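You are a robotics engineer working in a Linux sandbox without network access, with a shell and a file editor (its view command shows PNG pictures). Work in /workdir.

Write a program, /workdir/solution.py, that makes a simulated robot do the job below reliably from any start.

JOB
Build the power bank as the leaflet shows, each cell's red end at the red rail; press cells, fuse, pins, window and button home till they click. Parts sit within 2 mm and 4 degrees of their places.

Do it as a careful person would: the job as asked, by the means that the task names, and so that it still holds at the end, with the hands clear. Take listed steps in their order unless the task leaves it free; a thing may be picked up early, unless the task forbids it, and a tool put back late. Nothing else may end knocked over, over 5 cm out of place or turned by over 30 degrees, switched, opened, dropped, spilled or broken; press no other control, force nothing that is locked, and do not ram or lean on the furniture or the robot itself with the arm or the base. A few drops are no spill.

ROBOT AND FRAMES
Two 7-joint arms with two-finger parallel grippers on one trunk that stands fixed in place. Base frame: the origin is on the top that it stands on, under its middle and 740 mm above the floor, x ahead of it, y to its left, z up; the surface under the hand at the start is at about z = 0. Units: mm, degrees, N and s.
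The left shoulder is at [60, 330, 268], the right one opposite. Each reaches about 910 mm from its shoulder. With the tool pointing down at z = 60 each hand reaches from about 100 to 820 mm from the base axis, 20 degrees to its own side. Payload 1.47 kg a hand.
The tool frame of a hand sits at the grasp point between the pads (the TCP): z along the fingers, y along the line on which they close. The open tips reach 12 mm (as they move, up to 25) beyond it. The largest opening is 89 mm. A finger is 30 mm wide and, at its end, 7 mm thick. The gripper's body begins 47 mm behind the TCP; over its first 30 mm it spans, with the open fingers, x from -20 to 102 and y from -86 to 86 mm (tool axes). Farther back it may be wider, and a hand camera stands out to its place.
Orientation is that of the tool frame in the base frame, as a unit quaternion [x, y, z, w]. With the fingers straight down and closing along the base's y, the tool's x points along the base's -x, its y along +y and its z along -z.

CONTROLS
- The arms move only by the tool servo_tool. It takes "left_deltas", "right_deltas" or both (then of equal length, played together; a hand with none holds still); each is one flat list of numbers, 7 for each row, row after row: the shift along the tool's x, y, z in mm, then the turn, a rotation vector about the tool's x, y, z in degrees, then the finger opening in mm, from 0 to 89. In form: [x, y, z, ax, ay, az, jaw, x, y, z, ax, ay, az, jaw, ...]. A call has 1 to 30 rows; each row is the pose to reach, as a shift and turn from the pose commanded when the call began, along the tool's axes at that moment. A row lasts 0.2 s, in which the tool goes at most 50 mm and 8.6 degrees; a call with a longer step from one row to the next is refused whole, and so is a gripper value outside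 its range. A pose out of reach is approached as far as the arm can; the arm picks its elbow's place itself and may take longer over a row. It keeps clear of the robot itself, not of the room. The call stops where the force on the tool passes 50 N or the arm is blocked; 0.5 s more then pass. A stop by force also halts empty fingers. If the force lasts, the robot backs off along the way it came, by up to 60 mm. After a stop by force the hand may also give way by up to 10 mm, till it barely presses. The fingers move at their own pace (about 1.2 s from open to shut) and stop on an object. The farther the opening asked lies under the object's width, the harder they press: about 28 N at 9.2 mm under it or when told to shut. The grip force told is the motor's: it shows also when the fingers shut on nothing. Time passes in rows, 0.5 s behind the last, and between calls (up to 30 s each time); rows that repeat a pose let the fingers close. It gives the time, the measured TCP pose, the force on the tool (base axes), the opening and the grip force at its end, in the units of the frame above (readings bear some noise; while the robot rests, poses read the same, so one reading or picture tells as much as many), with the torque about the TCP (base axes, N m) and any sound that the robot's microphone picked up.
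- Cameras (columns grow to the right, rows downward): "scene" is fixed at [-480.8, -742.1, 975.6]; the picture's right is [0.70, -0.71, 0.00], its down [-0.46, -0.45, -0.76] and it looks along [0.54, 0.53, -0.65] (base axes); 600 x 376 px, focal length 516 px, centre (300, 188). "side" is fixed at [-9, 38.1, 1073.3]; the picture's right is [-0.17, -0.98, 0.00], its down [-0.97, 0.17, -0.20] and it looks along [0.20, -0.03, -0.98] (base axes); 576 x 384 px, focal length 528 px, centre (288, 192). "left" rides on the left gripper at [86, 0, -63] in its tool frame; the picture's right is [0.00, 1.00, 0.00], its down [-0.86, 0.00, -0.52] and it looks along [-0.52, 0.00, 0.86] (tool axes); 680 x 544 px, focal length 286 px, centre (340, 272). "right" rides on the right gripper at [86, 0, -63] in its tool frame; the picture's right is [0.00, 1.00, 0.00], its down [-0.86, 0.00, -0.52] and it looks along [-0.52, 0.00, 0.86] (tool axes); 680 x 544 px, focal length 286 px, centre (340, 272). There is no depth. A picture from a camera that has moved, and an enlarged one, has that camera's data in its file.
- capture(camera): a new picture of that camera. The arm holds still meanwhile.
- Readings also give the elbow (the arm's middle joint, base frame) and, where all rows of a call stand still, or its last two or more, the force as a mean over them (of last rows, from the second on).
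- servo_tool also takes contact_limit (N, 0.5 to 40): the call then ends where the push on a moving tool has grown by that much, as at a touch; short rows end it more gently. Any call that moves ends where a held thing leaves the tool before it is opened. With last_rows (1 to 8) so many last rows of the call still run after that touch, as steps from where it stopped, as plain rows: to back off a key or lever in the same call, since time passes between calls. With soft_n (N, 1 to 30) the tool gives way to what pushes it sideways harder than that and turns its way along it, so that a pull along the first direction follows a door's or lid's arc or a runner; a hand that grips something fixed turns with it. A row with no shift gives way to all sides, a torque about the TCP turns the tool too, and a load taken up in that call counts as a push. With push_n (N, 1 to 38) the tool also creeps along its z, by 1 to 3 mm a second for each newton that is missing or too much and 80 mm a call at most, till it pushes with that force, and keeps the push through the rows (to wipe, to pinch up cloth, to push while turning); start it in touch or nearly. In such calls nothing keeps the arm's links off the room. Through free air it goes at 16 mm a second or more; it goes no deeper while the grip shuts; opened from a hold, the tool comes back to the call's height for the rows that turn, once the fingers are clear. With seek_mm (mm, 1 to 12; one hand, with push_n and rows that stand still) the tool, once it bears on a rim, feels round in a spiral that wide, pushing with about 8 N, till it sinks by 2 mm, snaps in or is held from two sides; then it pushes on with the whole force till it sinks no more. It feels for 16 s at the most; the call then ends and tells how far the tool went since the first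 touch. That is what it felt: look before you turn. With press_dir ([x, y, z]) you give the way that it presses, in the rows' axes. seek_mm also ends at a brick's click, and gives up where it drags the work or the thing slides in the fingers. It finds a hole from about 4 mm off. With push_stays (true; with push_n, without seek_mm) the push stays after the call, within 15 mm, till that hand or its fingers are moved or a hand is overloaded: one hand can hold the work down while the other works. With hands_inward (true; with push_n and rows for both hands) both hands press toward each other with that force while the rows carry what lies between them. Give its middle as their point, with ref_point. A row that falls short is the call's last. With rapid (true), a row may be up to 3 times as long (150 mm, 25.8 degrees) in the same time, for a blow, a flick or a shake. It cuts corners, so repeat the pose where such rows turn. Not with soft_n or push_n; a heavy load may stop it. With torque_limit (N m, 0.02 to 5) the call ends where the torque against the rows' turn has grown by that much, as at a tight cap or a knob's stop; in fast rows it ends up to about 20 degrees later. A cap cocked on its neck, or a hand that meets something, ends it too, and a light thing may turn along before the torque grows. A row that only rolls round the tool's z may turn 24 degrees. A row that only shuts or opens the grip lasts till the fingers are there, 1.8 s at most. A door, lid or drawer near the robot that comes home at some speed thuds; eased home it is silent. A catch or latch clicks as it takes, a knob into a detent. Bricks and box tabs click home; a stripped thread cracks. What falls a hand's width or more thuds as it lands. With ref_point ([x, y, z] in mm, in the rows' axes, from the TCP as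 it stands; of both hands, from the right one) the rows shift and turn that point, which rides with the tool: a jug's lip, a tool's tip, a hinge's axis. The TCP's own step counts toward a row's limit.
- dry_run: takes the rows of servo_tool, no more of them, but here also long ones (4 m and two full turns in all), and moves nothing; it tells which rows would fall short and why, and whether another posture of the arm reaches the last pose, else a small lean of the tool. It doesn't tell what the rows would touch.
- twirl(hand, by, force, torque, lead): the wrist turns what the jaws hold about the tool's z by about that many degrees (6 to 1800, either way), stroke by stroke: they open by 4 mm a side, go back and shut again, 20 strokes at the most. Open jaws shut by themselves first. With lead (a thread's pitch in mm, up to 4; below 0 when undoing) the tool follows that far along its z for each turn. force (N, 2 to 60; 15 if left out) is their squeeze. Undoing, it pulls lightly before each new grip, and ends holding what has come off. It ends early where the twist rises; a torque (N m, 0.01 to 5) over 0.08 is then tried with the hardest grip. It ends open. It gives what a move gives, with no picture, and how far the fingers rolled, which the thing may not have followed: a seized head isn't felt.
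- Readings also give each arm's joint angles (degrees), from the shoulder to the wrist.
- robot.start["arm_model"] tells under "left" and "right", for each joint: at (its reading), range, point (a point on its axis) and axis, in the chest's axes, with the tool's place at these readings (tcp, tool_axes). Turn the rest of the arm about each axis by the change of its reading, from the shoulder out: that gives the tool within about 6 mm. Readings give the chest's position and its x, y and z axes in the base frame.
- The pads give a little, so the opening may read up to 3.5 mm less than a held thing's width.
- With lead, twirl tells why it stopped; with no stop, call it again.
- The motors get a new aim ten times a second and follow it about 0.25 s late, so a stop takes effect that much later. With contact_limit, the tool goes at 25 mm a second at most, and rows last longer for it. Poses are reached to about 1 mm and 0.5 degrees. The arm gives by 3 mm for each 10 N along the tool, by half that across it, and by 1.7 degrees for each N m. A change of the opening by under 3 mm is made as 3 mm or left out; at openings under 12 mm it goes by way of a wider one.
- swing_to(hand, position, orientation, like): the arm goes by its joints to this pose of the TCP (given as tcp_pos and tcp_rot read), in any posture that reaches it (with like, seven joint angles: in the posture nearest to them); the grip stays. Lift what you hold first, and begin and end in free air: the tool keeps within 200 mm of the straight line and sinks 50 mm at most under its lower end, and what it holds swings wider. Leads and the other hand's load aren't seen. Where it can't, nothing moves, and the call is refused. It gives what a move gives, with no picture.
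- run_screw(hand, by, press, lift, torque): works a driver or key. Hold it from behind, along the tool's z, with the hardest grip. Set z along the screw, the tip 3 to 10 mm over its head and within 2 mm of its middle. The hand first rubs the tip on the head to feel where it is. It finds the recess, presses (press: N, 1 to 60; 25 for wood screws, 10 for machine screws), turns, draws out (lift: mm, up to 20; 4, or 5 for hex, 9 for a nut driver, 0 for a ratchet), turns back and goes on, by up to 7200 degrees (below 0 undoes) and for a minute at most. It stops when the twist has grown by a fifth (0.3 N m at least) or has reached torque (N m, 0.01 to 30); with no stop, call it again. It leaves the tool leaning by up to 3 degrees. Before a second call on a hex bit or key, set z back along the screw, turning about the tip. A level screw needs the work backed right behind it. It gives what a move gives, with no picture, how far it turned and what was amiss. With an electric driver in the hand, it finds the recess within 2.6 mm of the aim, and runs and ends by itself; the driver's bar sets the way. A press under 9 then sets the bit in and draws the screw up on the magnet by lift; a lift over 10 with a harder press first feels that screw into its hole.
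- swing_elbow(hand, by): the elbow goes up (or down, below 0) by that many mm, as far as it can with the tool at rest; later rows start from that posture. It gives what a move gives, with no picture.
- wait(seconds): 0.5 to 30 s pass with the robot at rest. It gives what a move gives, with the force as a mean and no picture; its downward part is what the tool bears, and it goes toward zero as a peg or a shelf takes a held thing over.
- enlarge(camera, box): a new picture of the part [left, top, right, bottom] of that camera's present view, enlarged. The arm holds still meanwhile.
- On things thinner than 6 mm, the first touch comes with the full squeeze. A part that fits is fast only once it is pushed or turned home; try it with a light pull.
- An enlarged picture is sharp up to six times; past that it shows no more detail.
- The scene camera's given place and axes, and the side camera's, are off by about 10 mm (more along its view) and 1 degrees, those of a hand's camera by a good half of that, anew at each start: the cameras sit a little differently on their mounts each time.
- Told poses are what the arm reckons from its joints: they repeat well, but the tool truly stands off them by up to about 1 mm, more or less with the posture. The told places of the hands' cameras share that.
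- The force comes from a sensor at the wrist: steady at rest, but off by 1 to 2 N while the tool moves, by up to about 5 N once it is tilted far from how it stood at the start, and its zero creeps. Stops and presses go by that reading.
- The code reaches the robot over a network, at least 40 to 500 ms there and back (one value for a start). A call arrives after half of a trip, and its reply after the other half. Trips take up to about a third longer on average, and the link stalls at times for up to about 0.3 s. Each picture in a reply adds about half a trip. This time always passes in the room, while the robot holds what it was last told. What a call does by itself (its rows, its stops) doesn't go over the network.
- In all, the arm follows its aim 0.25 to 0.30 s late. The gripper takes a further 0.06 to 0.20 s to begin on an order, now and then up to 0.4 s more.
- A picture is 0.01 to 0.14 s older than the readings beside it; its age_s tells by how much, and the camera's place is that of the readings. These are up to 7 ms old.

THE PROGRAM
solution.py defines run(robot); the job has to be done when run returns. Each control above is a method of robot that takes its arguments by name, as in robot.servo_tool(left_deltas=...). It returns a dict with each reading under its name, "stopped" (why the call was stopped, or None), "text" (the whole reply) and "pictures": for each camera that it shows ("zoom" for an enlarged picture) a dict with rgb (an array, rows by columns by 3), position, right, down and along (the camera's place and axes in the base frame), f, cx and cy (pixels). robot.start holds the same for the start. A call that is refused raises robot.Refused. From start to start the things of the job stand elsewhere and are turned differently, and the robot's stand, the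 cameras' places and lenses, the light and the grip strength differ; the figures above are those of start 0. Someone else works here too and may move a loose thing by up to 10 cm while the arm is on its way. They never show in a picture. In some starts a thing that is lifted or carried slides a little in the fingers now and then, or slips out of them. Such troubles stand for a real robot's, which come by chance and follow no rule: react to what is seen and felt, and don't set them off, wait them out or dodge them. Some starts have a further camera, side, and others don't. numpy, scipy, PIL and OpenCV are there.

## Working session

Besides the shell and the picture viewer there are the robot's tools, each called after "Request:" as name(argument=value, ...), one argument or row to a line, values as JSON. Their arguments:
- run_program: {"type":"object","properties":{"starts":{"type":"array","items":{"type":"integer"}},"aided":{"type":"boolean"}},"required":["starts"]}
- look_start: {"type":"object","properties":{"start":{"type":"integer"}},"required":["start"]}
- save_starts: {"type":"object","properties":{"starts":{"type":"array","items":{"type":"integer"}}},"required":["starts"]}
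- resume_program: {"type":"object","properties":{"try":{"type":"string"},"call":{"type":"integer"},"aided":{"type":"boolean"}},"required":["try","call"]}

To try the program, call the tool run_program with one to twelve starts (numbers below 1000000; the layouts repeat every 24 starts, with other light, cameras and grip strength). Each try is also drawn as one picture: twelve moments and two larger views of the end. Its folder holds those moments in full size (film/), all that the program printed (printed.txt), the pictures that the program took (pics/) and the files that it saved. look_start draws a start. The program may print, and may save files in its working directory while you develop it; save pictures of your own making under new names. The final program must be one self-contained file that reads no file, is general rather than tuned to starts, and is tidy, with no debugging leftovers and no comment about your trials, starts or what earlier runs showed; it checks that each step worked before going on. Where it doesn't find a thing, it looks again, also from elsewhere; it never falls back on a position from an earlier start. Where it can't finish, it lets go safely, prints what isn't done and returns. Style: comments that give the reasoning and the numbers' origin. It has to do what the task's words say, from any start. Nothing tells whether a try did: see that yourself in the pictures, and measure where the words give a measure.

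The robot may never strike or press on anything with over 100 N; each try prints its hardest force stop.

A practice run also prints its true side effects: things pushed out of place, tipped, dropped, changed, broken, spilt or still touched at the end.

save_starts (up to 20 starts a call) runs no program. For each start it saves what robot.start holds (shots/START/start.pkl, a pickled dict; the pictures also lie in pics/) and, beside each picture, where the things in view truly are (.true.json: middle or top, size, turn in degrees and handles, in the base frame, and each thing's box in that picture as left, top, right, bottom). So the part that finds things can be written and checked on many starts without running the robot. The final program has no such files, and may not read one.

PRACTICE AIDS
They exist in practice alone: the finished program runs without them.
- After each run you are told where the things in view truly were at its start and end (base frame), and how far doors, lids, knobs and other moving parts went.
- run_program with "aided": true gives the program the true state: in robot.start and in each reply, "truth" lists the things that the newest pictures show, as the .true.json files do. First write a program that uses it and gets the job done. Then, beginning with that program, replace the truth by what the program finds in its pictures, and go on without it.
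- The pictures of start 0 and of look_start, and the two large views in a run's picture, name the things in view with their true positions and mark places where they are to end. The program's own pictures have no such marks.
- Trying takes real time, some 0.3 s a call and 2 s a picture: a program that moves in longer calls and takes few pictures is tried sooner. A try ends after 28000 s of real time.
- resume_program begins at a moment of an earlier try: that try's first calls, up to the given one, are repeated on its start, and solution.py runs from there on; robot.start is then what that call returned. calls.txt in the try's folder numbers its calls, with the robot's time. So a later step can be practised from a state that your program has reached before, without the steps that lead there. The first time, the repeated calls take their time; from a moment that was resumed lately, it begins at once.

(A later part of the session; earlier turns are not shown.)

View /workdir/runs/037_start24/film.png

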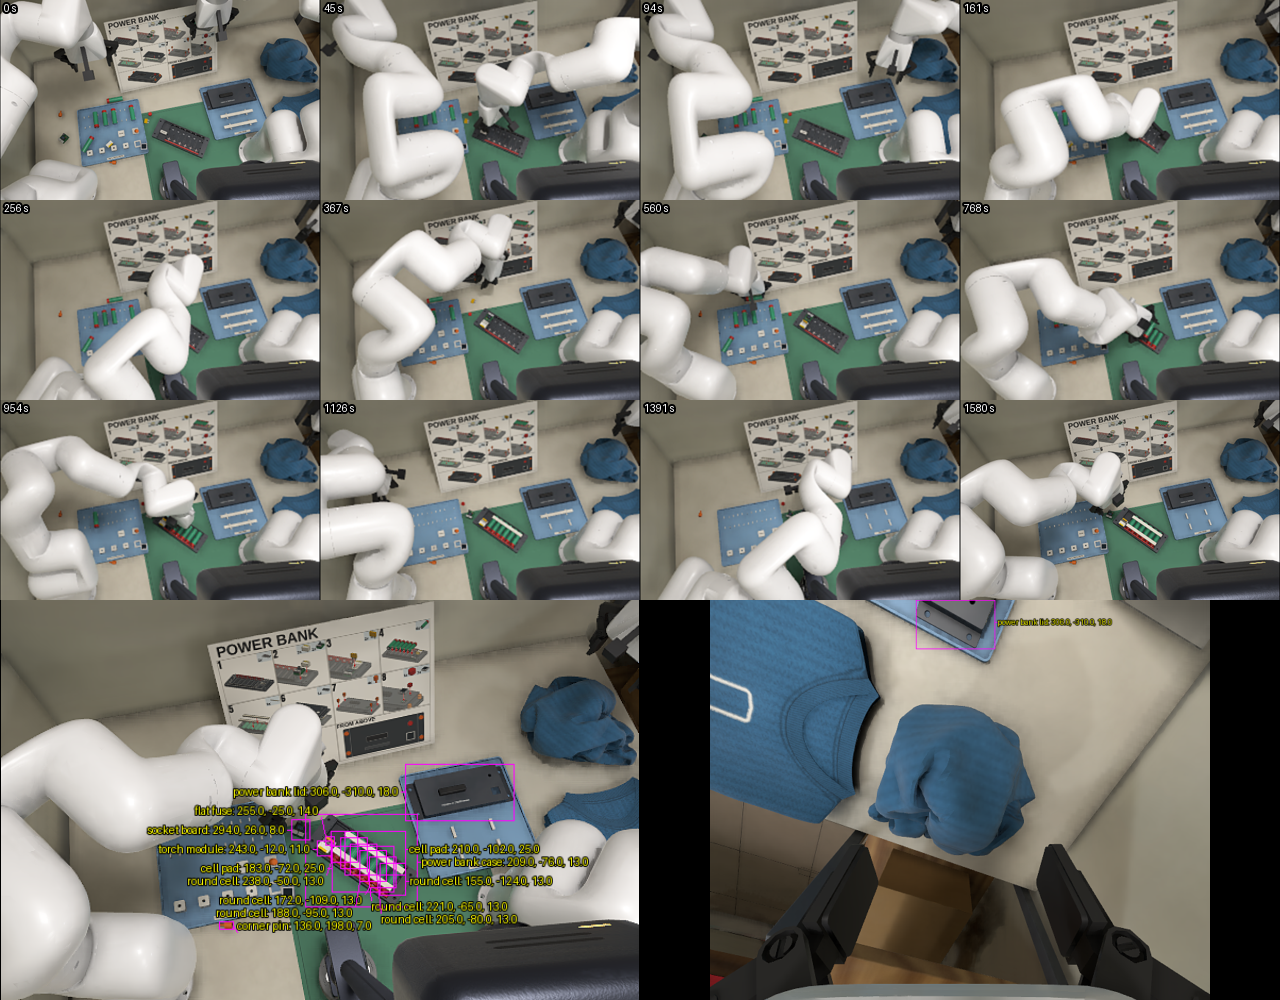

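```bash
cd /workdir; ls runs/037_start24/ | grep -E "png" | tr '\n' ' ' | cut -c1-3500; cat dev/mo.py; grep -n -E "SABOT|^home|SLIPP|IN SEAT" runs/037_start24/log.txt | head -50
```

```text
film.png p001_r_.png p002_r_.png p003_r_.png p004_r_.png p005_l_.png p006_l_.png p007_l_.png p008_l_.png p009_r_.png p010_r_.png p011_r_.png p012_r_.png p013_r_.png p014_l_.png p015_l_.png p016_l_.png p017_l_.png p018_r_sur.png p019_l_sur.png p020_l_sur.png p021_l_sur.png p022_l_look_case.png p023_l_look_case.png p024_l_pick_case.png p025_l_look_case.png p026_l_look_case.png p027_l_look_board.png p028_l_look_board.png p029_r_pick_board.png p030_r_set_board.png p031_r_set_board.png p032_r_ver_board.png p033_l_look_torch.png p034_l_look_torch.png p035_l_pick_torch.png p036_l_look_torch.png p037_l_look_torch.png p038_r_pick_torch.png p039_r_set_torch.png p040_r_set_torch.png p041_r_ver_torch.png p042_l_look_fuse.png p043_l_look_fuse.png p044_l_pick_fuse.png p045_l_look_fuse.png p046_l_look_fuse.png p047_l_pick_fuse.png p048_l_give_fuse.png p049_r_give_fuse.png p050_r_give_fuse.png p051_r_set_fuse.png p052_r_set_fuse.png p053_l_look_fuse.png p054_l_look_fuse.png p055_r_pick_fuse.png p056_r_give_fuse.png p057_l_give_fuse.png p058_l_give_fuse.png p059_l_set_fuse.png p060_l_set_fuse.png p061_l_ver_fuse.png p062_l_ver_fuse.png p063_l_look_cell.png p064_l_look_cell.png p065_l_pick_cell.png p066_l_set_cell.png p067_l_hunt_cell.png p068_l_hunt_cell.png p069_l_look_cell.png p070_l_look_cell.png p071_l_ver_cell.png p072_l_ver_cell.png p073_l_look_cell.png p074_l_look_cell.png p075_r_pick_cell.png p076_r_set_cell.png p077_r_set_cell.png p078_r_ver_cell.png p079_r_ver_cell.png p080_l_look_cell.png p081_l_look_cell.png p082_l_pick_cell.png p083_l_set_cell.png p084_l_hunt_cell.png p085_l_hunt_cell.png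 p086_l_look_cell.png p087_l_look_cell.png p088_l_pick_cell.png p089_l_set_cell.png p090_l_set_cell.png p091_l_ver_cell.png p092_l_ver_cell.png p093_l_look_cell.png p094_l_look_cell.png p095_l_pick_cell.png p096_l_set_cell.png p097_l_hunt_cell.png p098_l_hunt_cell.png p099_l_look_cell.png p100_l_look_cell.png p101_l_pick_cell.png p102_l_set_cell.png p103_l_set_cell.png p104_l_ver_cell.png p105_l_ver_cell.png p106_l_look_cell.png p107_l_look_cell.png p108_l_pick_cell.png p109_l_set_cell.png p110_l_set_cell.png p111_l_ver_cell.png p112_l_ver_cell.png p113_l_look_cell.png p114_l_look_cell.png p115_l_pick_cell.png p116_l_set_cell.png p117_l_hunt_cell.png p118_l_hunt_cell.png p119_l_look_cell.png p120_l_look_cell.png p121_l_pick_cell.png p122_l_set_cell.png p123_l_set_cell.png p124_l_ver_cell.png p125_l_ver_cell.png p126_r_look_pad.png p127_r_look_pad.png p128_l_pick_pad.png p129_l_set_pad.png p130_l_set_pad.png p131_l_ver_pad.png p132_r_look_pad.png p133_r_look_pad.png p134_l_pick_pad.png p135_l_set_pad.png p136_l_hunt_pad.png p137_l_hunt_pad.png p138_l_look_pad.png p139_l_look_pad.png p140_l_ver_pad.png p141_l_audit.png p142_l_audit.png p143_l_audit.png p144_l_audit.png p145_r_sur.png p146_l_sur.png p147_l_sur.png p148_l_sur.png p149_l_look_board.png p150_l_look_board.png p151_r_sur.png p152_l_sur.png p153_l_sur.png p154_l_sur.png p155_l_look_board.png p156_l_look_board.png p157_r_sur.png p158_l_sur.png p159_l_sur.png p160_l_sur.png p161_l_look_board.png p162_l_look_board.png p163_r_sur.png p164_l_sur.png p165_l_sur.png p166_l_sur.png p167_l_look_board.png p168_l_look_board.png p169_r_sur.png p170_l_sur.png p171_l_sur.png p172_l_sur.png p173_l_look_board.png p174_l_look_board.png p175_r_sur.png p176_l_sur.png p177_l_sur.png p178_l_sur.png p179_l_look_board.png p180_l_look_board.png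 p181_r_sur.png p182_l_sur.png p183_l_sur.png p184_l_sur.png p185_l_look_board.p
# mo.py run pattern [cols] : montage of kept pictures
import sys,glob,cv2,numpy as np
fs=[f for p in sys.argv[2].split(',') for f in sorted(glob.glob(f'/workdir/runs/{sys.argv[1]}/p*{p}*.png'))]
cols=int(sys.argv[3]) if len(sys.argv)>3 else 4
w=1360//cols; h=w*4//5; W=np.zeros((-(-len(fs)//cols)*h,cols*w,3),np.uint8)
for k,f in enumerate(fs):
    im=cv2.resize(cv2.imread(f),(w,h),interpolation=cv2.INTER_AREA); cv2.putText(im,f.split('/')[-1][1:-4],(3,12),0,.45,(0,255,255),1); W[k//cols*h:k//cols*h+h,k%cols*w:k%cols*w+w]=im
cv2.imwrite('/tmp/a.png',W)
94:home board 0.75 [ 0.19  0.05 -0.01 -0.5   0.48  0.37] p032
129:home torch 0.92 [ 0.07 -0.32  0.31  0.12  0.08 -0.18] p041
170:SLIPPED the fuse has slid in the fingers 248
210:home fuse 0.94 [ 0.2   0.05  4.05 -0.03  0.1  -0.27] p061
221:home fuse 0.88 [ 0.27  0.18  0.02 -0.35  0.37 -0.2 ] p062
236:SABOTAGE cell 0.15 [ 151.49 -127.33   84.63]
237:SLIPPED the left hand has lost its part 350
241:IN SEAT cell
243:home cell 0.77 [-0.1   0.04  4.32 -0.58  0.19  1.04] p071
257:home cell 0.8 [ 0.03 -0.17  0.65 -0.02 -0.15  0.75] p072
281:home cell 0.76 [-0.28 -0.2   7.96  1.42  0.24 -0.44] p078
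293:home cell 0.79 [-0.08 -0.    0.67  0.35 -0.15 -0.8 ] p079
306:SABOTAGE cell 1.0 [ 194.37 -108.98   83.9 ]
307:SLIPPED the left hand has lost its part 457
329:home cell 0.86 [ 0.19 -0.21  7.88  0.67 -0.04 -0.41] p091
341:home cell 0.74 [0.14 0.06 0.83 0.65 0.07 0.15] p092
354:SABOTAGE cell 0.15 [198.73 -81.16  84.75]
355:SLIPPED the left hand has lost its part 526
377:home cell 0.75 [-0.37 -0.15  7.22  0.01  0.24 -0.59] p104
389:home cell 0.77 [-0.07 -0.13  0.64  0.32  0.25 -0.57] p105
411:home cell 0.8 [ 0.54 -0.2   7.67  0.89 -0.24  0.76] p111
423:home cell 0.81 [ 0.07 -0.12  0.75  0.14  0.05  0.67] p112
437:SABOTAGE cell 1.0 [234.2  -52.34  82.94]
438:SLIPPED the left hand has lost its part 638
460:home cell 0.84 [-0.13 -0.12  6.61  0.75 -0.2   0.41] p124
472:home cell 0.67 [-0.28  0.27  0.56  0.9   0.2  -0.57] p125
497:home pad 0.91 [ 0.02 -0.32  0.66  0.14 -0.11  0.06] p131
510:SABOTAGE pad 0.15 [182.37 -72.4   81.69]
511:SLIPPED the left hand has lost its part 749
515:IN SEAT pad
517:home pad 0.94 [ 0.52  0.2   0.59  0.67 -0.02  0.1 ] p140
520:home board 0.21 [ 0.54 -0.06  0.05  1.34  1.27  0.58] p142
521:home board 0.18 [ 0.44 -0.85 -0.2   1.    0.53  0.04] p144
```

```bash
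cd /workdir; python3 dev/mo.py 037_start24 032_r,041_r,062_l,072_l,079_r,092_l,105_l,112_l,125_l,131_l,140_l,142_l 4
```

```text
(no output)
```

View /tmp/a.png

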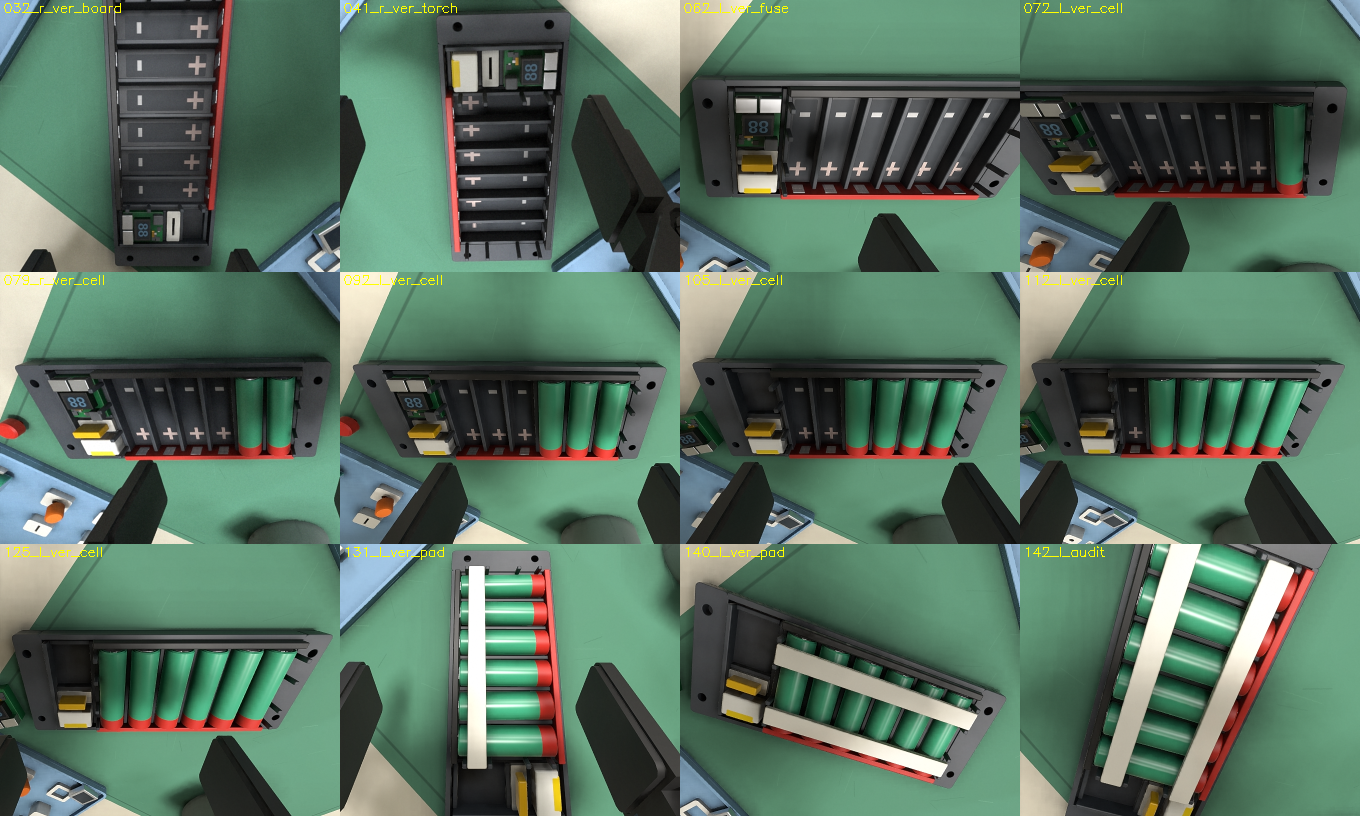

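```bash
cd /workdir; python3 dev/mo.py 037_start24 096_l,097_l,098_l,100_l,101_l,102_l 3; sed -n 348,378p runs/037_start24/log.txt | cut -c1-220
```

```text
approach [-0.49 -0.8  -0.44] #516 822.1 left [313.7, 94.7, 43.1] F [0.1, 0.2, 0.1] gap 70.7 0.0 
approach [-0.59  0.01  0.16] #517 823.5 left [312.9, 94.8, 33.5] F [0.2, 0.2, -0.2] gap 70.7 0.2 
closed #518 825.2 left [312.8, 94.9, 33.6] F [0.0, 0.2, 0.2] gap 65.3 23.0 
proceed install 7.5
truth set_cell cell off [ 0.37 -0.39  0.65] tilt 1 91 yaw 43.0 -47 g [-0. -0.  1.]
hold cell 0.8 [0.05 0.01 0.4 ] or 0.8 [  0.03   0.05 -17.28] gap 65.3 p096
SABOTAGE cell 0.15 [198.73 -81.16  84.75]
SLIPPED the left hand has lost its part 526
fallen cell [198.73 -81.16  15.  ] [(0.87, [181.0, -97.0, 14.0], np.False_), (0.86, [181.0, -97.0, 14.0], np.False_), (0.85, [165.0, -112.0, 13.0], np.False_), (0.84, [165.0, -112.0, 13.0], np.False_)] p097
settle cell 2 [np.float64(0.87), np.float64(0.88), np.float64(0.23), np.float64(0.22), np.float64(0.39)]
inspect cell 0.88 [198.08 -81.52  19.4 ] [197.61 -81.16  19.49] up [-0.05  0.99 -0.14]
plan [(35.8, 'left', 65.0, 10), (36.6, 'left', 65.0, 10), (36.7, 'left', 65.0, 10), (38.0, 'left', 65.0, 10), (38.5, 'left', 65.0, 10)] picks 41 {'left': 27, 'right': 25}
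grasp left 65.0 [-15.5   0.   23.9] [ 0. -1.  0.] 
hover cell 0.91 [-0.2   0.07 -0.07  0.07  0.07 -0.04] lean 17.0 p101
approach [ 0.58 -0.55  0.33] #542 870.8 left [198.5, -72.1, 54.6] F [-0.3, 0.9, 0.2] gap 70.7 0.1 
approach [-0.66  0.5  -0.16] #543 872.0 left [200.8, -73.0, 46.3] F [-0.1, 0.0, 0.1] gap 70.7 0.1 
closed #544 873.7 left [200.5, -72.7, 46.5] F [0.1, 0.1, 0.3] gap 65.3 22.8 
proceed install 3.5
truth set_cell cell off [-0.1  -0.02  1.71] tilt 12 91 yaw 43.0 -69 g [ 0. -0.  1.]
hold cell 0.72 [-0.75  0.68  0.01] or 0.73 [ -1.12   0.98 -27.3 ] gap 65.3 p102
case  0.71 [ 7.17  1.19  0.01 -1.8 ] p102
approach [-0.04 -0.01 -0.26] #550 881.0 left [215.6, -69.6, 58.7] F [-0.4, -0.2, -0.5] gap 65.3 23.7 
truth set_cell cell off [ 0.72 -1.05  0.98] tilt 12 90 yaw 41.0 -55 g [ 0. -0.  1.]
hold cell 0.78 [-0.05  0.13  0.04] or 0.81 [ -0.08   0.16 -21.78] gap 65.3 p103
case near 0.67 [-0.03 -0.18 -0.13 -0.04] p103
approach [-0.12  0.07 -1.49] #553 883.7 left [215.6, -69.9, 44.5] F [-0.1, 0.6, 2.4] gap 65.3 23.8 
set cell nudge (0, 0) drop 5.6 over [-0.19 -0.07  7.1 ]
let go #554 884.9 left [215.5, -69.6, 43.0] F [0.0, 0.0, 0.1] gap 71.2 0.1 
case  0.69 [ 0.24  0.22  0.17 -0.03] p104
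home cell 0.75 [-0.37 -0.15  7.22  0.01  0.24 -0.59] p104
approach [ 0.42  0.33 -8.43] #562 896.7 left [204.3, -80.7, 51.9] F [-0.2, 0.0, 0.1] gap 0.0 17.1 ["stopped in row 8 (left hand): the force on the tool changed by as much as was asked; the commanded pose now lies on the 
```

View /tmp/a.png

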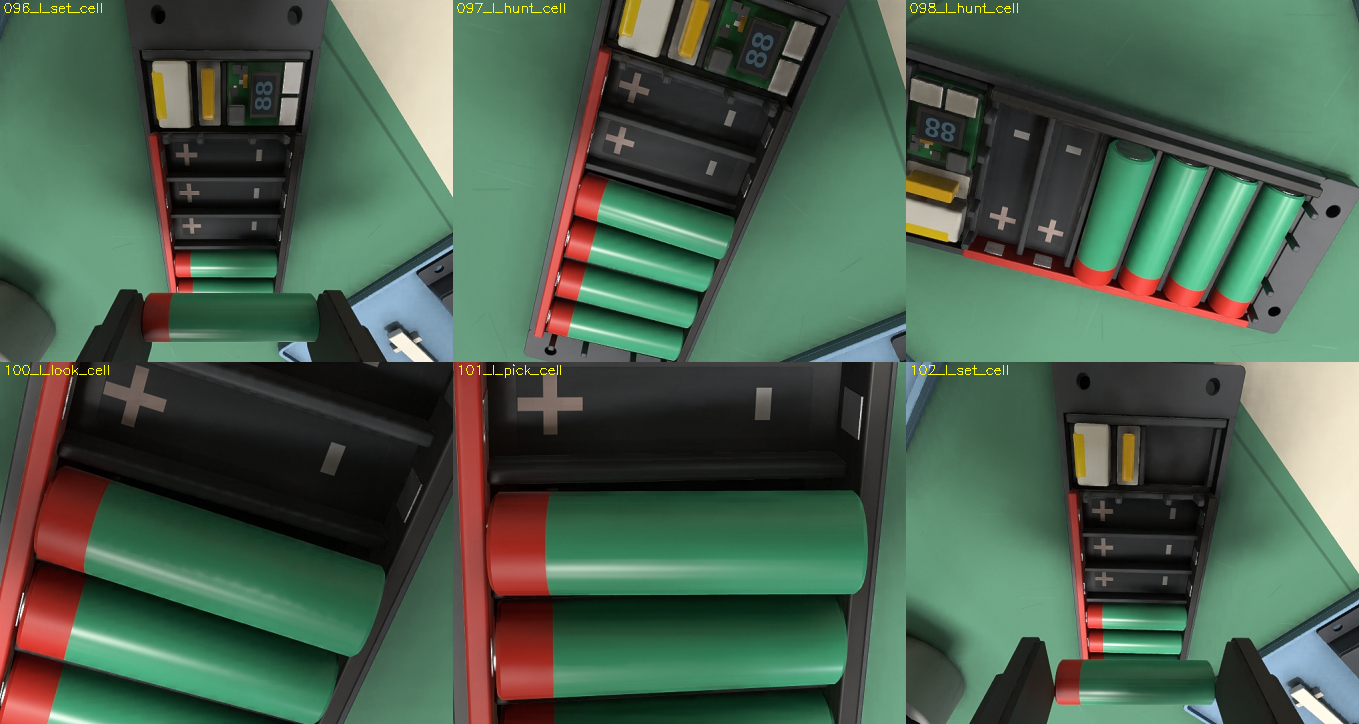

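```bash
cd /workdir; for d in runs/0[23]*; do if [ -f $d/log.txt ]; then s=${d##*start}; l=$(grep -o "^==== [0-9]* [a-z]*" $d/log.txt | tail -1); f=$(grep -o "^==== [0-9]*" $d/log.txt | head -1); echo "L$((s%24)) ${d##runs/} from${f##====} to${l##====} slips $(grep -c -E 'left the tool|SLID' $d/log.txt)"; fi; done | sort -V | column -c 200; sed -n 540,550p runs/037_start24/calls.txt | cut -c1-250
```

```text
540 868.8 s servo_tool
541 870.8 s servo_tool
542 872.0 s servo_tool
543 873.7 s servo_tool
544 874.9 s servo_tool
545 875.9 s servo_tool
546 877.2 s servo_tool
547 877.2 s enlarge
548 878.5 s servo_tool
549 881.0 s servo_tool
550 881.0 s enlargebash: column: command not found
```

```bash
cd /workdir; awk '/^==== 14/,0' runs/037_start51/log.txt | grep -v -E "^   (push|ease)|^truth" | cut -c1-260 | head -120
```

```text
==== 14 pin call 1004 clock 1496 real 856 cpu 222 rss 276
SWING REFUSED left [96.8, 59.9, -92.9, 144.6, 39.0, 100.9, 139.0] [145.3, 81.3, -131.3, 140.4, 45.1, 95.4, 2.1] [44.3, -34.2, -69.9, 120.1, -24.2, 79.5, -102.9] 89.0 89.0
   dry left ok
settle pin 2 [np.float64(0.92), np.float64(0.93), np.float64(0.98), np.float64(0.98), np.float64(0.98)]
inspect pin 0.98 [149.18 297.62  10.63] [149.06 296.86  10.76] up [-0.06  1.   -0.  ]
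   dry left left hand would fall short: row 2 (row 2: the arm would meet the robot's body; short by 6.0 mm and 0.0 degrees; another posture of the arm reaches the last pose)
   dry left left hand would fall short: row 2 (row 2: the arm would meet the robot's body; short by 4.0 mm and 0.0 degrees; another posture of the arm reaches the last pose)
   dry left left hand would fall short: row 2 (row 2: the arm would meet the robot's body; short by 4.0 mm and 0.0 degrees; another posture of the arm reaches the last pose)
NOWAY left 8 2 [217.13 309.47  85.13] [168.21 251.75  38.84]
   dry right ok
drag pin right push 131 [149.06 296.86  10.76] [  0. -63.   0.] [-0.72  0.08 -0.69] [-0.68  0.07  0.73]
hover pin 0.92 [ 0.17 -0.1   0.03 -0.02  0.11  0.5 ] lean 47.0 p170
approach [0.19 0.22 0.26] #1032 1554.5 right [174.6, 314.2, 45.0] F [0.3, 0.1, -0.9] gap 0.0 23.2 ['head pan, tilt: [-5.4, 66.0]']
   !! would meet 1033 [('left', [115.6, 39.1, -120.4, 129.8, 9.0, 55.3, 140.9], array([19.])), ('right', [78.6, 66.9, -27.5, 55.4, 67.5, 91.1, -129.7], array([14.]))] 0
approach [ 0.79  0.16 -4.75] #1033 1555.7 right [171.3, 314.5, 42.7] F [0.4, 0.0, -0.6] gap 0.0 22.7 ["right hand out of reach, approached as far as the arm can: row 3 (row 3: the arm would meet the robot's body; short by 5.0 mm and 0.0 degrees)", 'head pan, t
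FAILED the fingers met something at the pin 1033
settle pin 2 [np.float64(0.96), np.float64(0.95), np.float64(0.99), np.float64(0.99), np.float64(0.99)]
inspect pin 0.99 [357.71 246.98  10.1 ] [357.43 245.97  11.09] up [0.01 1.   0.  ]
plan [(77.4, 'right', 13.6, 2), (78.2, 'right', 13.6, 2), (78.6, 'right', 13.6, 2), (79.4, 'right', 13.6, 2), (82.0, 'left', 13.6, 2)] picks 25 {'left': 33, 'right': 34}
grasp right 13.6 [ 1.46  0.   22.95] [ 0.97  0.   -0.26] 
hover pin 0.93 [ 0.41 -0.25  0.01 -0.01  0.02 -0.05] lean 15.0 p177
approach [ 0.5  -0.09 -0.29] #1068 1604.4 right [351.4, 243.3, 42.5] F [0.0, -0.1, -0.9] gap 20.1 0.1 ['head pan, tilt: [-5.4, 66.0]']
approach [ 0.29 -0.25 -0.39] #1069 1605.8 right [354.1, 244.1, 32.8] F [0.3, 0.0, -0.6] gap 20.1 0.1 ['head pan, tilt: [-5.4, 66.0]']
closed #1070 1607.0 right [354.1, 244.0, 32.8] F [0.2, 0.1, -0.3] gap 13.6 28.0 ['head pan, tilt: [-5.4, 66.0]']
proceed put_down 50.0
put down pin 102 [(50, [297.0, -8.0, 30.0]), (50, [296.0, -8.0, 30.0]), (51, [300.0, -6.0, 30.0])]
approach [-0.16 -0.    0.28] #1074 1619.5 right [296.7, -8.1, 29.8] F [0.5, -0.3, -0.9] gap 13.6 28.0 ['head pan, tilt: [-5.4, 66.0]']
let go #1075 1620.5 right [296.7, -8.2, 29.7] F [0.2, -0.3, -0.9] gap 19.2 0.0 ['head pan, tilt: [-5.4, 66.0]']
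settle pin 2 [np.float64(0.96), np.float64(0.97), np.float64(1.02), np.float64(1.01), np.float64(1.02)]
inspect pin 1.02 [300.22 -10.09   8.1 ] [301.68  -7.68   6.85] up [0.02 1.   0.  ]
plan [(47.3, 'left', 5.0, 2), (48.8, 'right', 5.0, 2), (52.0, 'right', 13.6, 2), (53.0, 'left', 13.6, 2), (116.6, 'left', 25.1, 2)] picks 64 {'left': 33, 'right': 34}
grasp left 5.0 [-18.95   0.    19.37] [-1. -0. -0.] 
hover pin 0.94 [0.03 0.34 0.06 0.   0.01 0.16] lean 1.0 p180
approach [-0.09 -0.18  0.18] #1088 1648.2 left [318.7, -16.7, 35.1] F [0.6, 0.8, -0.6] gap 12.8 0.0 ['head pan, tilt: [-5.4, 66.0]']
approach [ 0.27 -0.15 -0.42] #1089 1649.7 left [319.0, -16.9, 25.5] F [0.5, 0.6, -0.5] gap 12.8 0.0 ['head pan, tilt: [-5.4, 66.0]']
closed #1090 1651.1 left [319.0, -17.1, 25.5] F [0.7, 0.8, -0.7] gap 4.8 25.9 ['head pan, tilt: [-5.4, 66.0]']
proceed hand_over 26.0
hold pin 0.16 [0.06 0.16 0.04] or 0.71 [-5.83  7.16 -5.24] gap 4.8 p181
SLIPPED the pin has slid in the fingers 1095
put down pin 68 [(46, [320.0, 2.0, 34.0]), (46, [323.0, -10.0, 34.0]), (46, [288.0, -60.0, 34.0])]
approach [ 0.49 -0.26  0.78] #1097 1670.0 left [320.4, 2.1, 33.5] F [0.8, 0.8, -0.6] gap 4.8 26.2 ['head pan, tilt: [-5.4, 66.0]']
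let go #1098 1671.0 left [320.4, 2.1, 33.6] F [0.6, 0.7, -0.6] gap 12.1 0.1 ['head pan, tilt: [-5.4, 66.0]']
settle pin 2 [np.float64(0.32), np.float64(0.95), np.float64(1.0), np.float64(0.37), np.float64(1.0)]
inspect pin 1.0 [300.45  -9.51   5.53] [308.22  -4.37   6.68] up [0.09 1.   0.  ]
plan [(48.4, 'left', 5.0, 2), (49.6, 'right', 5.0, 2), (51.8, 'left', 13.6, 2), (52.8, 'right', 13.6, 2), (166.2, 'left', 25.1, 2)] picks 64 {'left': 33, 'right': 34}
grasp left 5.0 [-18.95   0.    19.37] [-1. -0. -0.] 
hover pin 0.94 [ 0.2  -0.2  -0.01 -0.01  0.01  0.07] lean 0.0 p184
approach [ 0.56 -0.    0.03] #1110 1694.3 left [325.8, 5.4, 35.0] F [0.7, 0.9, -0.7] gap 12.8 0.1 ['head pan, tilt: [-5.4, 66.0]']
approach [ 0.36 -0.46 -0.47] #1111 1695.7 left [325.4, 5.7, 25.3] F [0.7, 0.7, -0.1] gap 12.8 0.0 ['head pan, tilt: [-5.4, 66.0]']
closed #1112 1696.9 left [325.4, 5.7, 25.2] F [0.6, 0.9, -0.5] gap 4.8 25.8 ['head pan, tilt: [-5.4, 66.0]']
proceed hand_over 26.0
hold pin 0.69 [ 0.04 -0.02 -0.03] or 0.71 [-5.09  3.83 -5.63] gap 4.8 p185
meet 0.6 [-0.41 -0.18 -0.15 -0.14  0.13  0.91]
meet 0.62 [-0.25 -0.13 -0.1  -0.34  0.18  1.21]
meet part 1.0 [ 0.14 -0.01  0.03 -0.45 -0.41 -0.17]
approach [-0.51 -0.4  -0.23] #1124 1710.4 right [338.3, -12.6, 216.2] F [0.2, 0.1, -1.1] gap 19.2 0.0 ['head pan, tilt: [-5.4, 66.0]']
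closed #1125 1711.8 right [338.7, -12.6, 216.3] F [0.5, 0.2, -1.1] gap 13.3 28.3 ['head pan, tilt: [-5.4, 66.0]']
given #1127 1714.2 right [338.5, -12.6, 216.3] F [0.2, 0.1, -1.0] gap 13.3 28.1 ['head pan, tilt: [-5.4, 66.0]']
proceed install 1.9
hold pin 0.9 [-0.52  0.01  0.22] or 0.9 [-1.1   0.59  0.97] gap 13.3 p188
SABOTAGE pin 1.0 [179.57  35.56  80.63]
SLIPPED the right hand has lost its part 1134
SWING REFUSED left [113.0, 42.4, -118.9, 129.9, 13.2, 55.5, 75.2] [139.7, 66.2, -99.9, 110.9, 12.2, 56.8, 93.3] [43.5, -32.9, -69.5, 120.3, -23.2, 79.1, -30.9] 89.0 19.6
fallen pin [179.57  35.51  15.  ] [(0.92, [162.0, 93.0, 11.0], np.True_), (0.91, [162.0, 93.0, 11.0], np.True_), (0.91, [162.0, 93.0, 11.0], np.True_), (0.91, [162.0, 93.0, 11.0], np.True_)] p189
   dry left ok
settle pin 2 [np.float64(0.94), np.float64(0.95), np.float64(1.0), np.float64(1.0), np.float64(1.0)]
inspect pin 1.0 [161.95  93.33  11.27] [161.27  93.19  10.82] up [-0.13  0.99  0.  ]
plan [(172.9, 'left', 25.1, 2), (173.6, 'left', 25.1, 2), (174.5, 'right', 25.1, 2), (175.3, 'right', 25.1, 2), (175.4, 'right', 25.1, 2)] picks 436 {'left': 33, 'right': 34}
grasp left 25.05 [-10.5   -0.53  20.65] [0. 1. 0.] 
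hover pin 0.96 [ 0.24  0.41 -0.04  0.02  0.    0.15] lean 30.0 p193
approach [ 0.25  0.36 -0.09] #1160 1783.3 left [167.0, 94.5, 41.9] F [0.7, 0.4, -0.4] gap 30.8 0.0 ['head pan, tilt: [-5.4, 66.0]']
approach [-0.19  0.   -0.61] #1161 1784.8 left [162.6, 93.7, 33.3] F [0.6, 0.4, -0.2] gap 30.8 0.1 ['head pan, tilt: [-5.4, 66.0]']
closed #1162 1786.0 left [162.7, 93.7, 33.2] F [0.7, 0.4, -0.4] gap 24.8 28.1 ['head pan, tilt: [-5.4, 66.0]']
proceed put_down 150.0
put down pin 69 [(47, [291.0, 5.0, 26.0]), (48, [291.0, -5.0, 26.0]), (48, [295.0, -9.0, 26.0])]
approach [0.34 0.83 0.13] #1166 1796.9 left [291.1, 6.1, 26.2] F [0.8, 0.5, -0.2] gap 24.8 27.8 ['head pan, tilt: [-5.4, 66.0]']
let go #1167 1798.2 left [291.2, 5.3, 26.2] F [0.8, 0.6, -0.5] gap 30.8 0.1 ['head pan, tilt: [-5.4, 66.0]']
settle pin 2 [np.float64(0.23), np.float64(0.96), np.float64(1.01), np.float64(0.23), np.float64(1.01)]
inspect pin 1.01 [300.11   0.97   6.17] [293.94   3.11   6.75] up [ 0.  1. -0.]
plan [(47.0, 'left', 5.0, 2), (48.1, 'right', 5.0, 2), (50.1, 'left', 13.6, 2), (53.1, 'right', 13.6, 2), (215.7, 'left', 25.1, 2)] picks 68 {'left': 31, 'right': 34}
grasp left 5.0 [-18.95   0.    19.37] [-1. -0. -0.] 
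hover pin 0.93 [-0.07 -0.06 -0.01  0.01 -0.01  0.03] lean 0.0 p196
approach [ 0.31 -0.59 -0.09] #1179 1819.2 left [284.7, -14.5, 35.2] F [0.7, 0.5, -0.5] gap 12.4 0.1 ['head pan, tilt: [-5.4, 66.0]']
approach [-0.09 -0.48  0.21] #1180 1821.0 left [284.8, -14.1, 24.7] F [0.8, 0.2, 0.2] gap 12.4 0.1 ['head pan, tilt: [-5.4, 66.0]', "stopped in row 4 (left hand): the force on the tool changed by as much as was asked; the commanded pose now lies on the row's l
closed #1181 1822.5 left [284.8, -14.0, 24.6] F [0.7, 0.4, -0.3] gap 4.8 25.9 ['head pan, tilt: [-5.4, 66.0]']
proceed hand_over 25.9
hold pin 0.67 [-0.18  0.29  0.18] or 0.72 [-8.68  6.64 -8.15] gap 4.8 p197
meet 0.65 [-0.23 -0.17 -0.19 -0.04  0.12  0.8 ]
meet 0.64 [-0.31 -0.22 -0.11 -0.15  0.03  0.89]
meet part 1.0 [ 0.14 -0.04  0.02 -0.55 -0.44 -0.28]
approach [ 0.36 -0.18 -0.71] #1195 1839.9 right [339.0, -13.1, 216.4] F [0.6, 0.0, -1.1] gap 20.1 0.1 ['head pan, tilt: [-5.4, 66.0]']
closed #1196 1841.1 right [339.2, -13.2, 216.4] F [0.9, 0.2, -1.1] gap 13.6 27.5 ['head pan, tilt: [-5.4, 66.0]']
given #1198 1843.5 right [339.0, -13.1, 216.4] F [0.5, 0.0, -1.1] gap 13.6 27.8 ['head pan, tilt: [-5.4, 66.0]']
proceed install 1.6
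hold pin 0.91 [-0.27 -0.33  0.26] or 0.91 [-0.82  0.24  1.17] gap 13.6 p200
case  0.7 [ 0.54 -2.99 -0.72 -0.09] p200
approach [ 0.14  0.19 -0.33] #1205 1855.8 right [191.7, 45.8, 61.8] F [0.1, -0.1, -1.0] gap 13.6 27.8 ['head pan, tilt: [-5.4, 66.0]']
hold pin 0.88 [ 0.31 -0.32  0.18] or 0.88 [-0.42  0.42  1.47] gap 13.6 p201
case near 0.44 [ 0.03 -0.32 -0.02 -0.  ] p201
approach [-0.27  0.   -8.2 ] #1208 1858.6 right [191.4, 45.0, 50.3] F [0.3, -0.8, -0.9] gap 13.6 27.8 ['head pan, tilt: [-5.4, 66.0]', "stopped in row 6 (right hand): the force on the tool changed by as much as was asked; the commanded pose now lies on the row
   !! 1216 servo_tool ['heard: snap'] None
set pin nudge (0, 0) drop 0.0 over [-0.78  0.09  1.15]
let go #1218 1867.1 right [191.1, 42.5, 43.2] F [0.2, 0.3, -1.4] gap 19.2 0.1 ['head pan, tilt: [-5.4, 66.0]']
case  0.78 [ 0.03 -1.99  0.51  0.09] p202
home pin 0.93 [ 0.11  0.18  0.14  0.13 -0.04  0.  ] p202
==== 15 pin call 1221 clock 1870 real 1071 cpu 297 rss 308
   dry left ok
settle pin 2 [np.float64(0.96), np.float64(0.96), np.float64(0.9), np.float64(0.91), np.float64(0.91)]
inspect pin 0.96 [149.23 296.76  10.79] [149.61 296.79  11.98] up [-0.1   0.99 -0.04]
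   dry left ok
   dry left left hand would fall short: row 2 (row 2: the arm would meet the robot's body; short by 9.0 mm and 0.0 degrees; another posture of the arm reaches the last pose)
   dry left left hand would fall short: row 2 (row 2: the arm would meet the robot's body; short by 9.0 mm and 0.0 degrees; another posture of the arm reaches the last pose)
   dry left left hand would fall short: row 2 (row 2: the arm would meet the robot's body; short by 9.0 mm and 0.0 degrees; another posture of the arm reaches the last pose)
   dry left left hand would fall short: row 2 (row 2: the arm would meet the robot's body; short by 9.0 mm and 0.0 degrees; another posture of the arm reaches the last pose)
NOWAY left 9 4 [213.13 295.91  84.94] [165.78 263.12  38.22]
   dry right right hand would fall short: row 2 (row 2: the arm would meet the robot's body; short by 9.0 mm and 0.0 degrees; another posture of the arm reaches the last pose)
   dry right right hand would fall short: row 2 (row 2: the arm would meet the robot's body; short by 10.0 mm and 0.0 degrees; another posture of the arm reaches the last pose)
   dry right right hand would fall short: row 2 (row 2: the arm would meet the robot's body; short by 9.0 mm and 0.0 degrees; another posture of the arm reaches the last pose)
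   dry right right hand would fall short: row 2 (row 2: the arm would meet the robot's body; short by 9.0 mm and 0.0 degrees; another posture of the arm reaches the last pose)
   dry right right hand would fall short: row 2 (row 2: the arm would meet the robot's body; short by 9.0 mm and 0.0 degrees; another posture of the arm reaches the last pose)
```

```bash
cd /workdir; for d in runs/0[23]*; do if [ -f $d/log.txt ]; then s=${d##*start}; l=$(grep -o "^==== [0-9]* [a-z]*" $d/log.txt | tail -1); f=$(grep -o "^==== [0-9]*" $d/log.txt | head -1); echo -n "L$((s%24)) ${d##runs/}:${f##==== }-${l##==== }|" | sed 's/_start/s/'; echo; fi; done | sort -V | tr '\n' ' '; cat dev/kin.py | sed -n 60,173p; cat dev/top.py
```

```text
L0 036s48:0-18 end| L0 037s24:0-11 lid| L2 021s2:0-0 board| L2 022s2:0-4 cell| L2 023s2:-| L2 024s2:0-0 board| L2 025s2:0-18 end| L3 026s3:0-15 pin| L3 028s3:-| L3 031s27:0-18 end| L3 036s51:0-17 button| L3 037s27:0-8 cell| L3 037s51:0-15 pin| L6 028s6:-| L6 031s30:0-15 pin| L6 036s54:0-18 end| L6 037s30:0-9 pad| L8 036s56:0-4 cell| L9 021s9:0-0 board| L9 022s9:0-2 fuse| L9 023s9:-| L9 024s9:0-10 pad| L9 025s9:0-2 fuse| L9 026s9:0-18 end| L9 032s9:-| L13 028s13:0-10 pad| L13 029s13:-| L13 030s13:-| L13 031s37:0-10 pad| L13 032s13:-| L16 028s16:0-0 board| L18 028s18:0-0 board| L18 031s42:0-2 fuse| L20 027s20:0-0 board| L21 027s21:0-0 board| L22 027s22:0-0 board| L23 027s23:0-0 board| L23 031s47:0-15 pin| L23 033s47:-| 

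def between(A, B, share):
    """The pose that far along the straight way from A to B."""
    twist = Rotation.from_matrix(A[:3, :3].T @ B[:3, :3]).as_rotvec()
    return pose(A[:3, :3] @ Rotation.from_rotvec(twist * share).as_matrix(), A[:3, 3] + (B[:3, 3] - A[:3, 3]) * share)


def distance(A, B):
    return float(np.linalg.norm(A[:3, 3] - B[:3, 3]))


def angle_between(Ra, Rb):
    return np.degrees(np.arccos(np.clip((np.trace(Ra[:3, :3].T @ Rb[:3, :3]) - 1) / 2, -1, 1)))


class Chain:
    """One arm's kinematics from robot.start['arm_model'], for many postures at once."""

    def __init__(self, start, name):
        model = start['arm_model'][name]
        chest = np.array(start['chest position'], float)
        self.side = 1.0 if name == 'left' else -1.0
        self.at = np.array(model['at'], float)
        self.low, self.high = np.array(model['range'], float).T
        self.points = np.array(model['point'], float) + chest
        self.axes = unit(model['axis'])
        self.tcp = np.array(model['tcp'], float) + chest
        self.tool = Rotation.from_matrix(np.array(model['tool_axes'], float).T).as_matrix()
        self.skew = np.array([np.cross(np.eye(3), a) for a in self.axes])

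    def forward(self, Q):
        Q = np.atleast_2d(Q)
        angle = np.radians(Q - self.at)
        R = np.tile(np.eye(3), (len(Q), 1, 1))
        t = np.zeros((len(Q), 3))
        P, A = np.empty((2, len(Q), 7, 3))
        for i in range(7):
            P[:, i], A[:, i] = R @ self.points[i] + t, R @ self.axes[i]
            K, a = self.skew[i], angle[:, i, None, None]
            R = R @ (np.eye(3) + np.sin(a) * K + (1 - np.cos(a)) * (K @ K))
            t = P[:, i] - R @ self.points[i]
        return P, A, R @ self.tcp + t, R @ self.tool

    def poses(self, Q):
        _, _, p, R = self.forward(Q)
        T = np.tile(np.eye(4), (len(p), 1, 1))
        T[:, :3, :3], T[:, :3, 3] = R, p
        return T

    def pose_of(self, q):
        return self.poses(q)[0]

    def solve(self, T, seeds, rounds=40, margin=4.0):
        """Damped least squares from each seed; returns the postures and which of them reach T (one pose or one each)."""
        Q = np.array(np.atleast_2d(seeds), float)
        T = np.broadcast_to(T, (len(Q), 4, 4))
        for _ in range(rounds):
            P, A, p, R = self.forward(Q)
            twist = Rotation.from_matrix(T[:, :3, :3] @ R.transpose(0, 2, 1)).as_rotvec()
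            error = np.hstack([T[:, :3, 3] - p, 200 * twist])       # 200 mm weigh as much as a radian
            size = np.linalg.norm(error, axis=1)
            if size.max() < 0.3:
                break
            J = np.concatenate([np.cross(A, p[:, None] - P), 200 * A], axis=2).transpose(0, 2, 1)
            for _ in range(2):                                      # a joint at its limit is left out
                step = (J.transpose(0, 2, 1) @ np.linalg.solve(J @ J.transpose(0, 2, 1) + 60 * np.eye(6), error[..., None]))[..., 0]
                held = ((Q <= self.low + margin) & (step < 0)) | ((Q >= self.high - margin) & (step > 0))
                if not held.any():
                    break
                J = J * ~held[:, None, :]
            step = np.degrees(step)
            step *= np.minimum(1, 25 / np.maximum(np.abs(step).max(axis=1, keepdims=True), 1e-9))
            Q = np.clip(Q + step, self.low + margin, self.high - margin)
        return Q, size < 1.0

    def spheres(self, Q, gap=89.0, load=()):
        """Centres (postures, spheres, 3) and radii of spheres that cover the arm and its load, and each one's link."""
        P, A, p, R = self.forward(Q)
        shoulder, elbow, wrist, flange = P[:, 1], P[:, 3], P[:, 4], P[:, 6]
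        up = unit(P[:, 2] - shoulder)
        fore = A[:, 4] * np.sign(np.sum(A[:, 4] * (wrist - elbow), axis=1, keepdims=True))
        knee = wrist - 342.5 * fore
        s2, s4, s6 = -self.side * A[:, 1], self.side * A[:, 3], self.side * A[:, 5]
        x, y, z = R[:, :, 0], R[:, :, 1], R[:, :, 2]
        wide = 22 + gap / 2
        links = [(0, shoulder * (1, 1, 0.1), shoulder * (1, 1, 0.1), 62, 1),
                 (0, shoulder * (1, 1, 0.26), shoulder, 52, 5),
                 (1, shoulder + 50 * s2, shoulder + 100 * s2, 50, 2),
                 (1, shoulder + 100 * s2 + 45 * up, shoulder + 90 * s2 + 100 * up, 52, 2),
                 (2, shoulder + 45 * s2 + 130 * up, shoulder + 160 * up, 48, 2),
                 (2, shoulder + 210 * up, P[:, 2], 47, 3),
                 (3, elbow, elbow + 90 * s4, 45, 3),
                 (3, (elbow + knee) / 2 + 90 * s4 + 25 * fore, knee + 85 * s4 + 85 * fore, 45, 3),
                 (4, knee + 40 * s4 + 105 * fore, knee + 115 * fore, 46, 2),
                 (4, knee + 150 * fore, knee + 190 * fore, 44, 2),
                 (5, wrist + 45 * s6 - 115 * fore, wrist + 85 * s6 - 60 * fore, 32, 2),
                 (5, wrist + 75 * s6, wrist - 10 * s6, 43, 3),
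                 (6, (wrist + flange) / 2 - 50 * z, flange - 125 * z, 44, 2),
                 (6, flange - 85 * z, flange, 43, 3),
                 (7, p - 115 * z, p - 90 * z, 42, 2),
                 (7, p - 100 * z - 35 * x, p - 100 * z + 55 * x, 24, 2),
                 (7, p - 63 * z + 86 * x, p - 63 * z + 86 * x, 24, 1),
                 (7, p - 55 * z - wide * y, p - 55 * z + wide * y, 24, 3),
                 (8, p - 20 * z - (wide - 10) * y, p - 20 * z + (wide - 10) * y, 22, 2),
                 (8, p + 8 * z - (wide - 18) * y, p + 8 * z + (wide - 18) * y, 17, 2)]
        links += [(8, p + R @ centre, p + R @ centre, radius, 1) for centre, radius in load]
        centres, radii, link = [], [], []
        for k, a, b, r, n in links:
            for t in np.linspace(0, 1, n):
                centres.append(a + (b - a) * t)
                radii.append(r)
                link.append(k)
        return np.stack(centres, axis=1), np.array(radii, float), np.array(link)
import cv2
from scene import *
def top(g,s,mid,half=110,z=4):
    im=np.full((2*half*z,2*half*z,3),230,np.uint8); rng=np.random.default_rng(0)
    px=lambda p:np.round(np.c_[(mid[1]-p[:,1]+half)*z,(mid[0]-p[:,0]+half)*z]).astype(np.int32)
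    items=[(apply(T,x.points),x.colour) for solids,T in s.obstacles(None) for x in solids]
    col={'red':(0,0,220),'orange':(0,130,255),'yellow':(0,220,220),'green':(0,160,0),'pcb':(0,90,0),'white':(255,255,255),'black':(20,20,20),'edge':(170,140,110),None:(200,180,160)}
    for p,c in sorted(items,key=lambda i:i[0][:,2].max()):
        h=cv2.convexHull(px(p)); cv2.fillConvexPoly(im,h,col.get(c,(130,130,130))); cv2.polylines(im,[h],True,(0,0,0),1)
    return im
if __name__=='__main__':
    ims=[]
    for a in sys.argv[1:]:
        n,x,y=map(int,a.split(',')); g,s=scene(n); ims.append(top(g,s,(x,y),80,3))
    cv2.imwrite('/tmp/a.png',np.hstack(ims))
```

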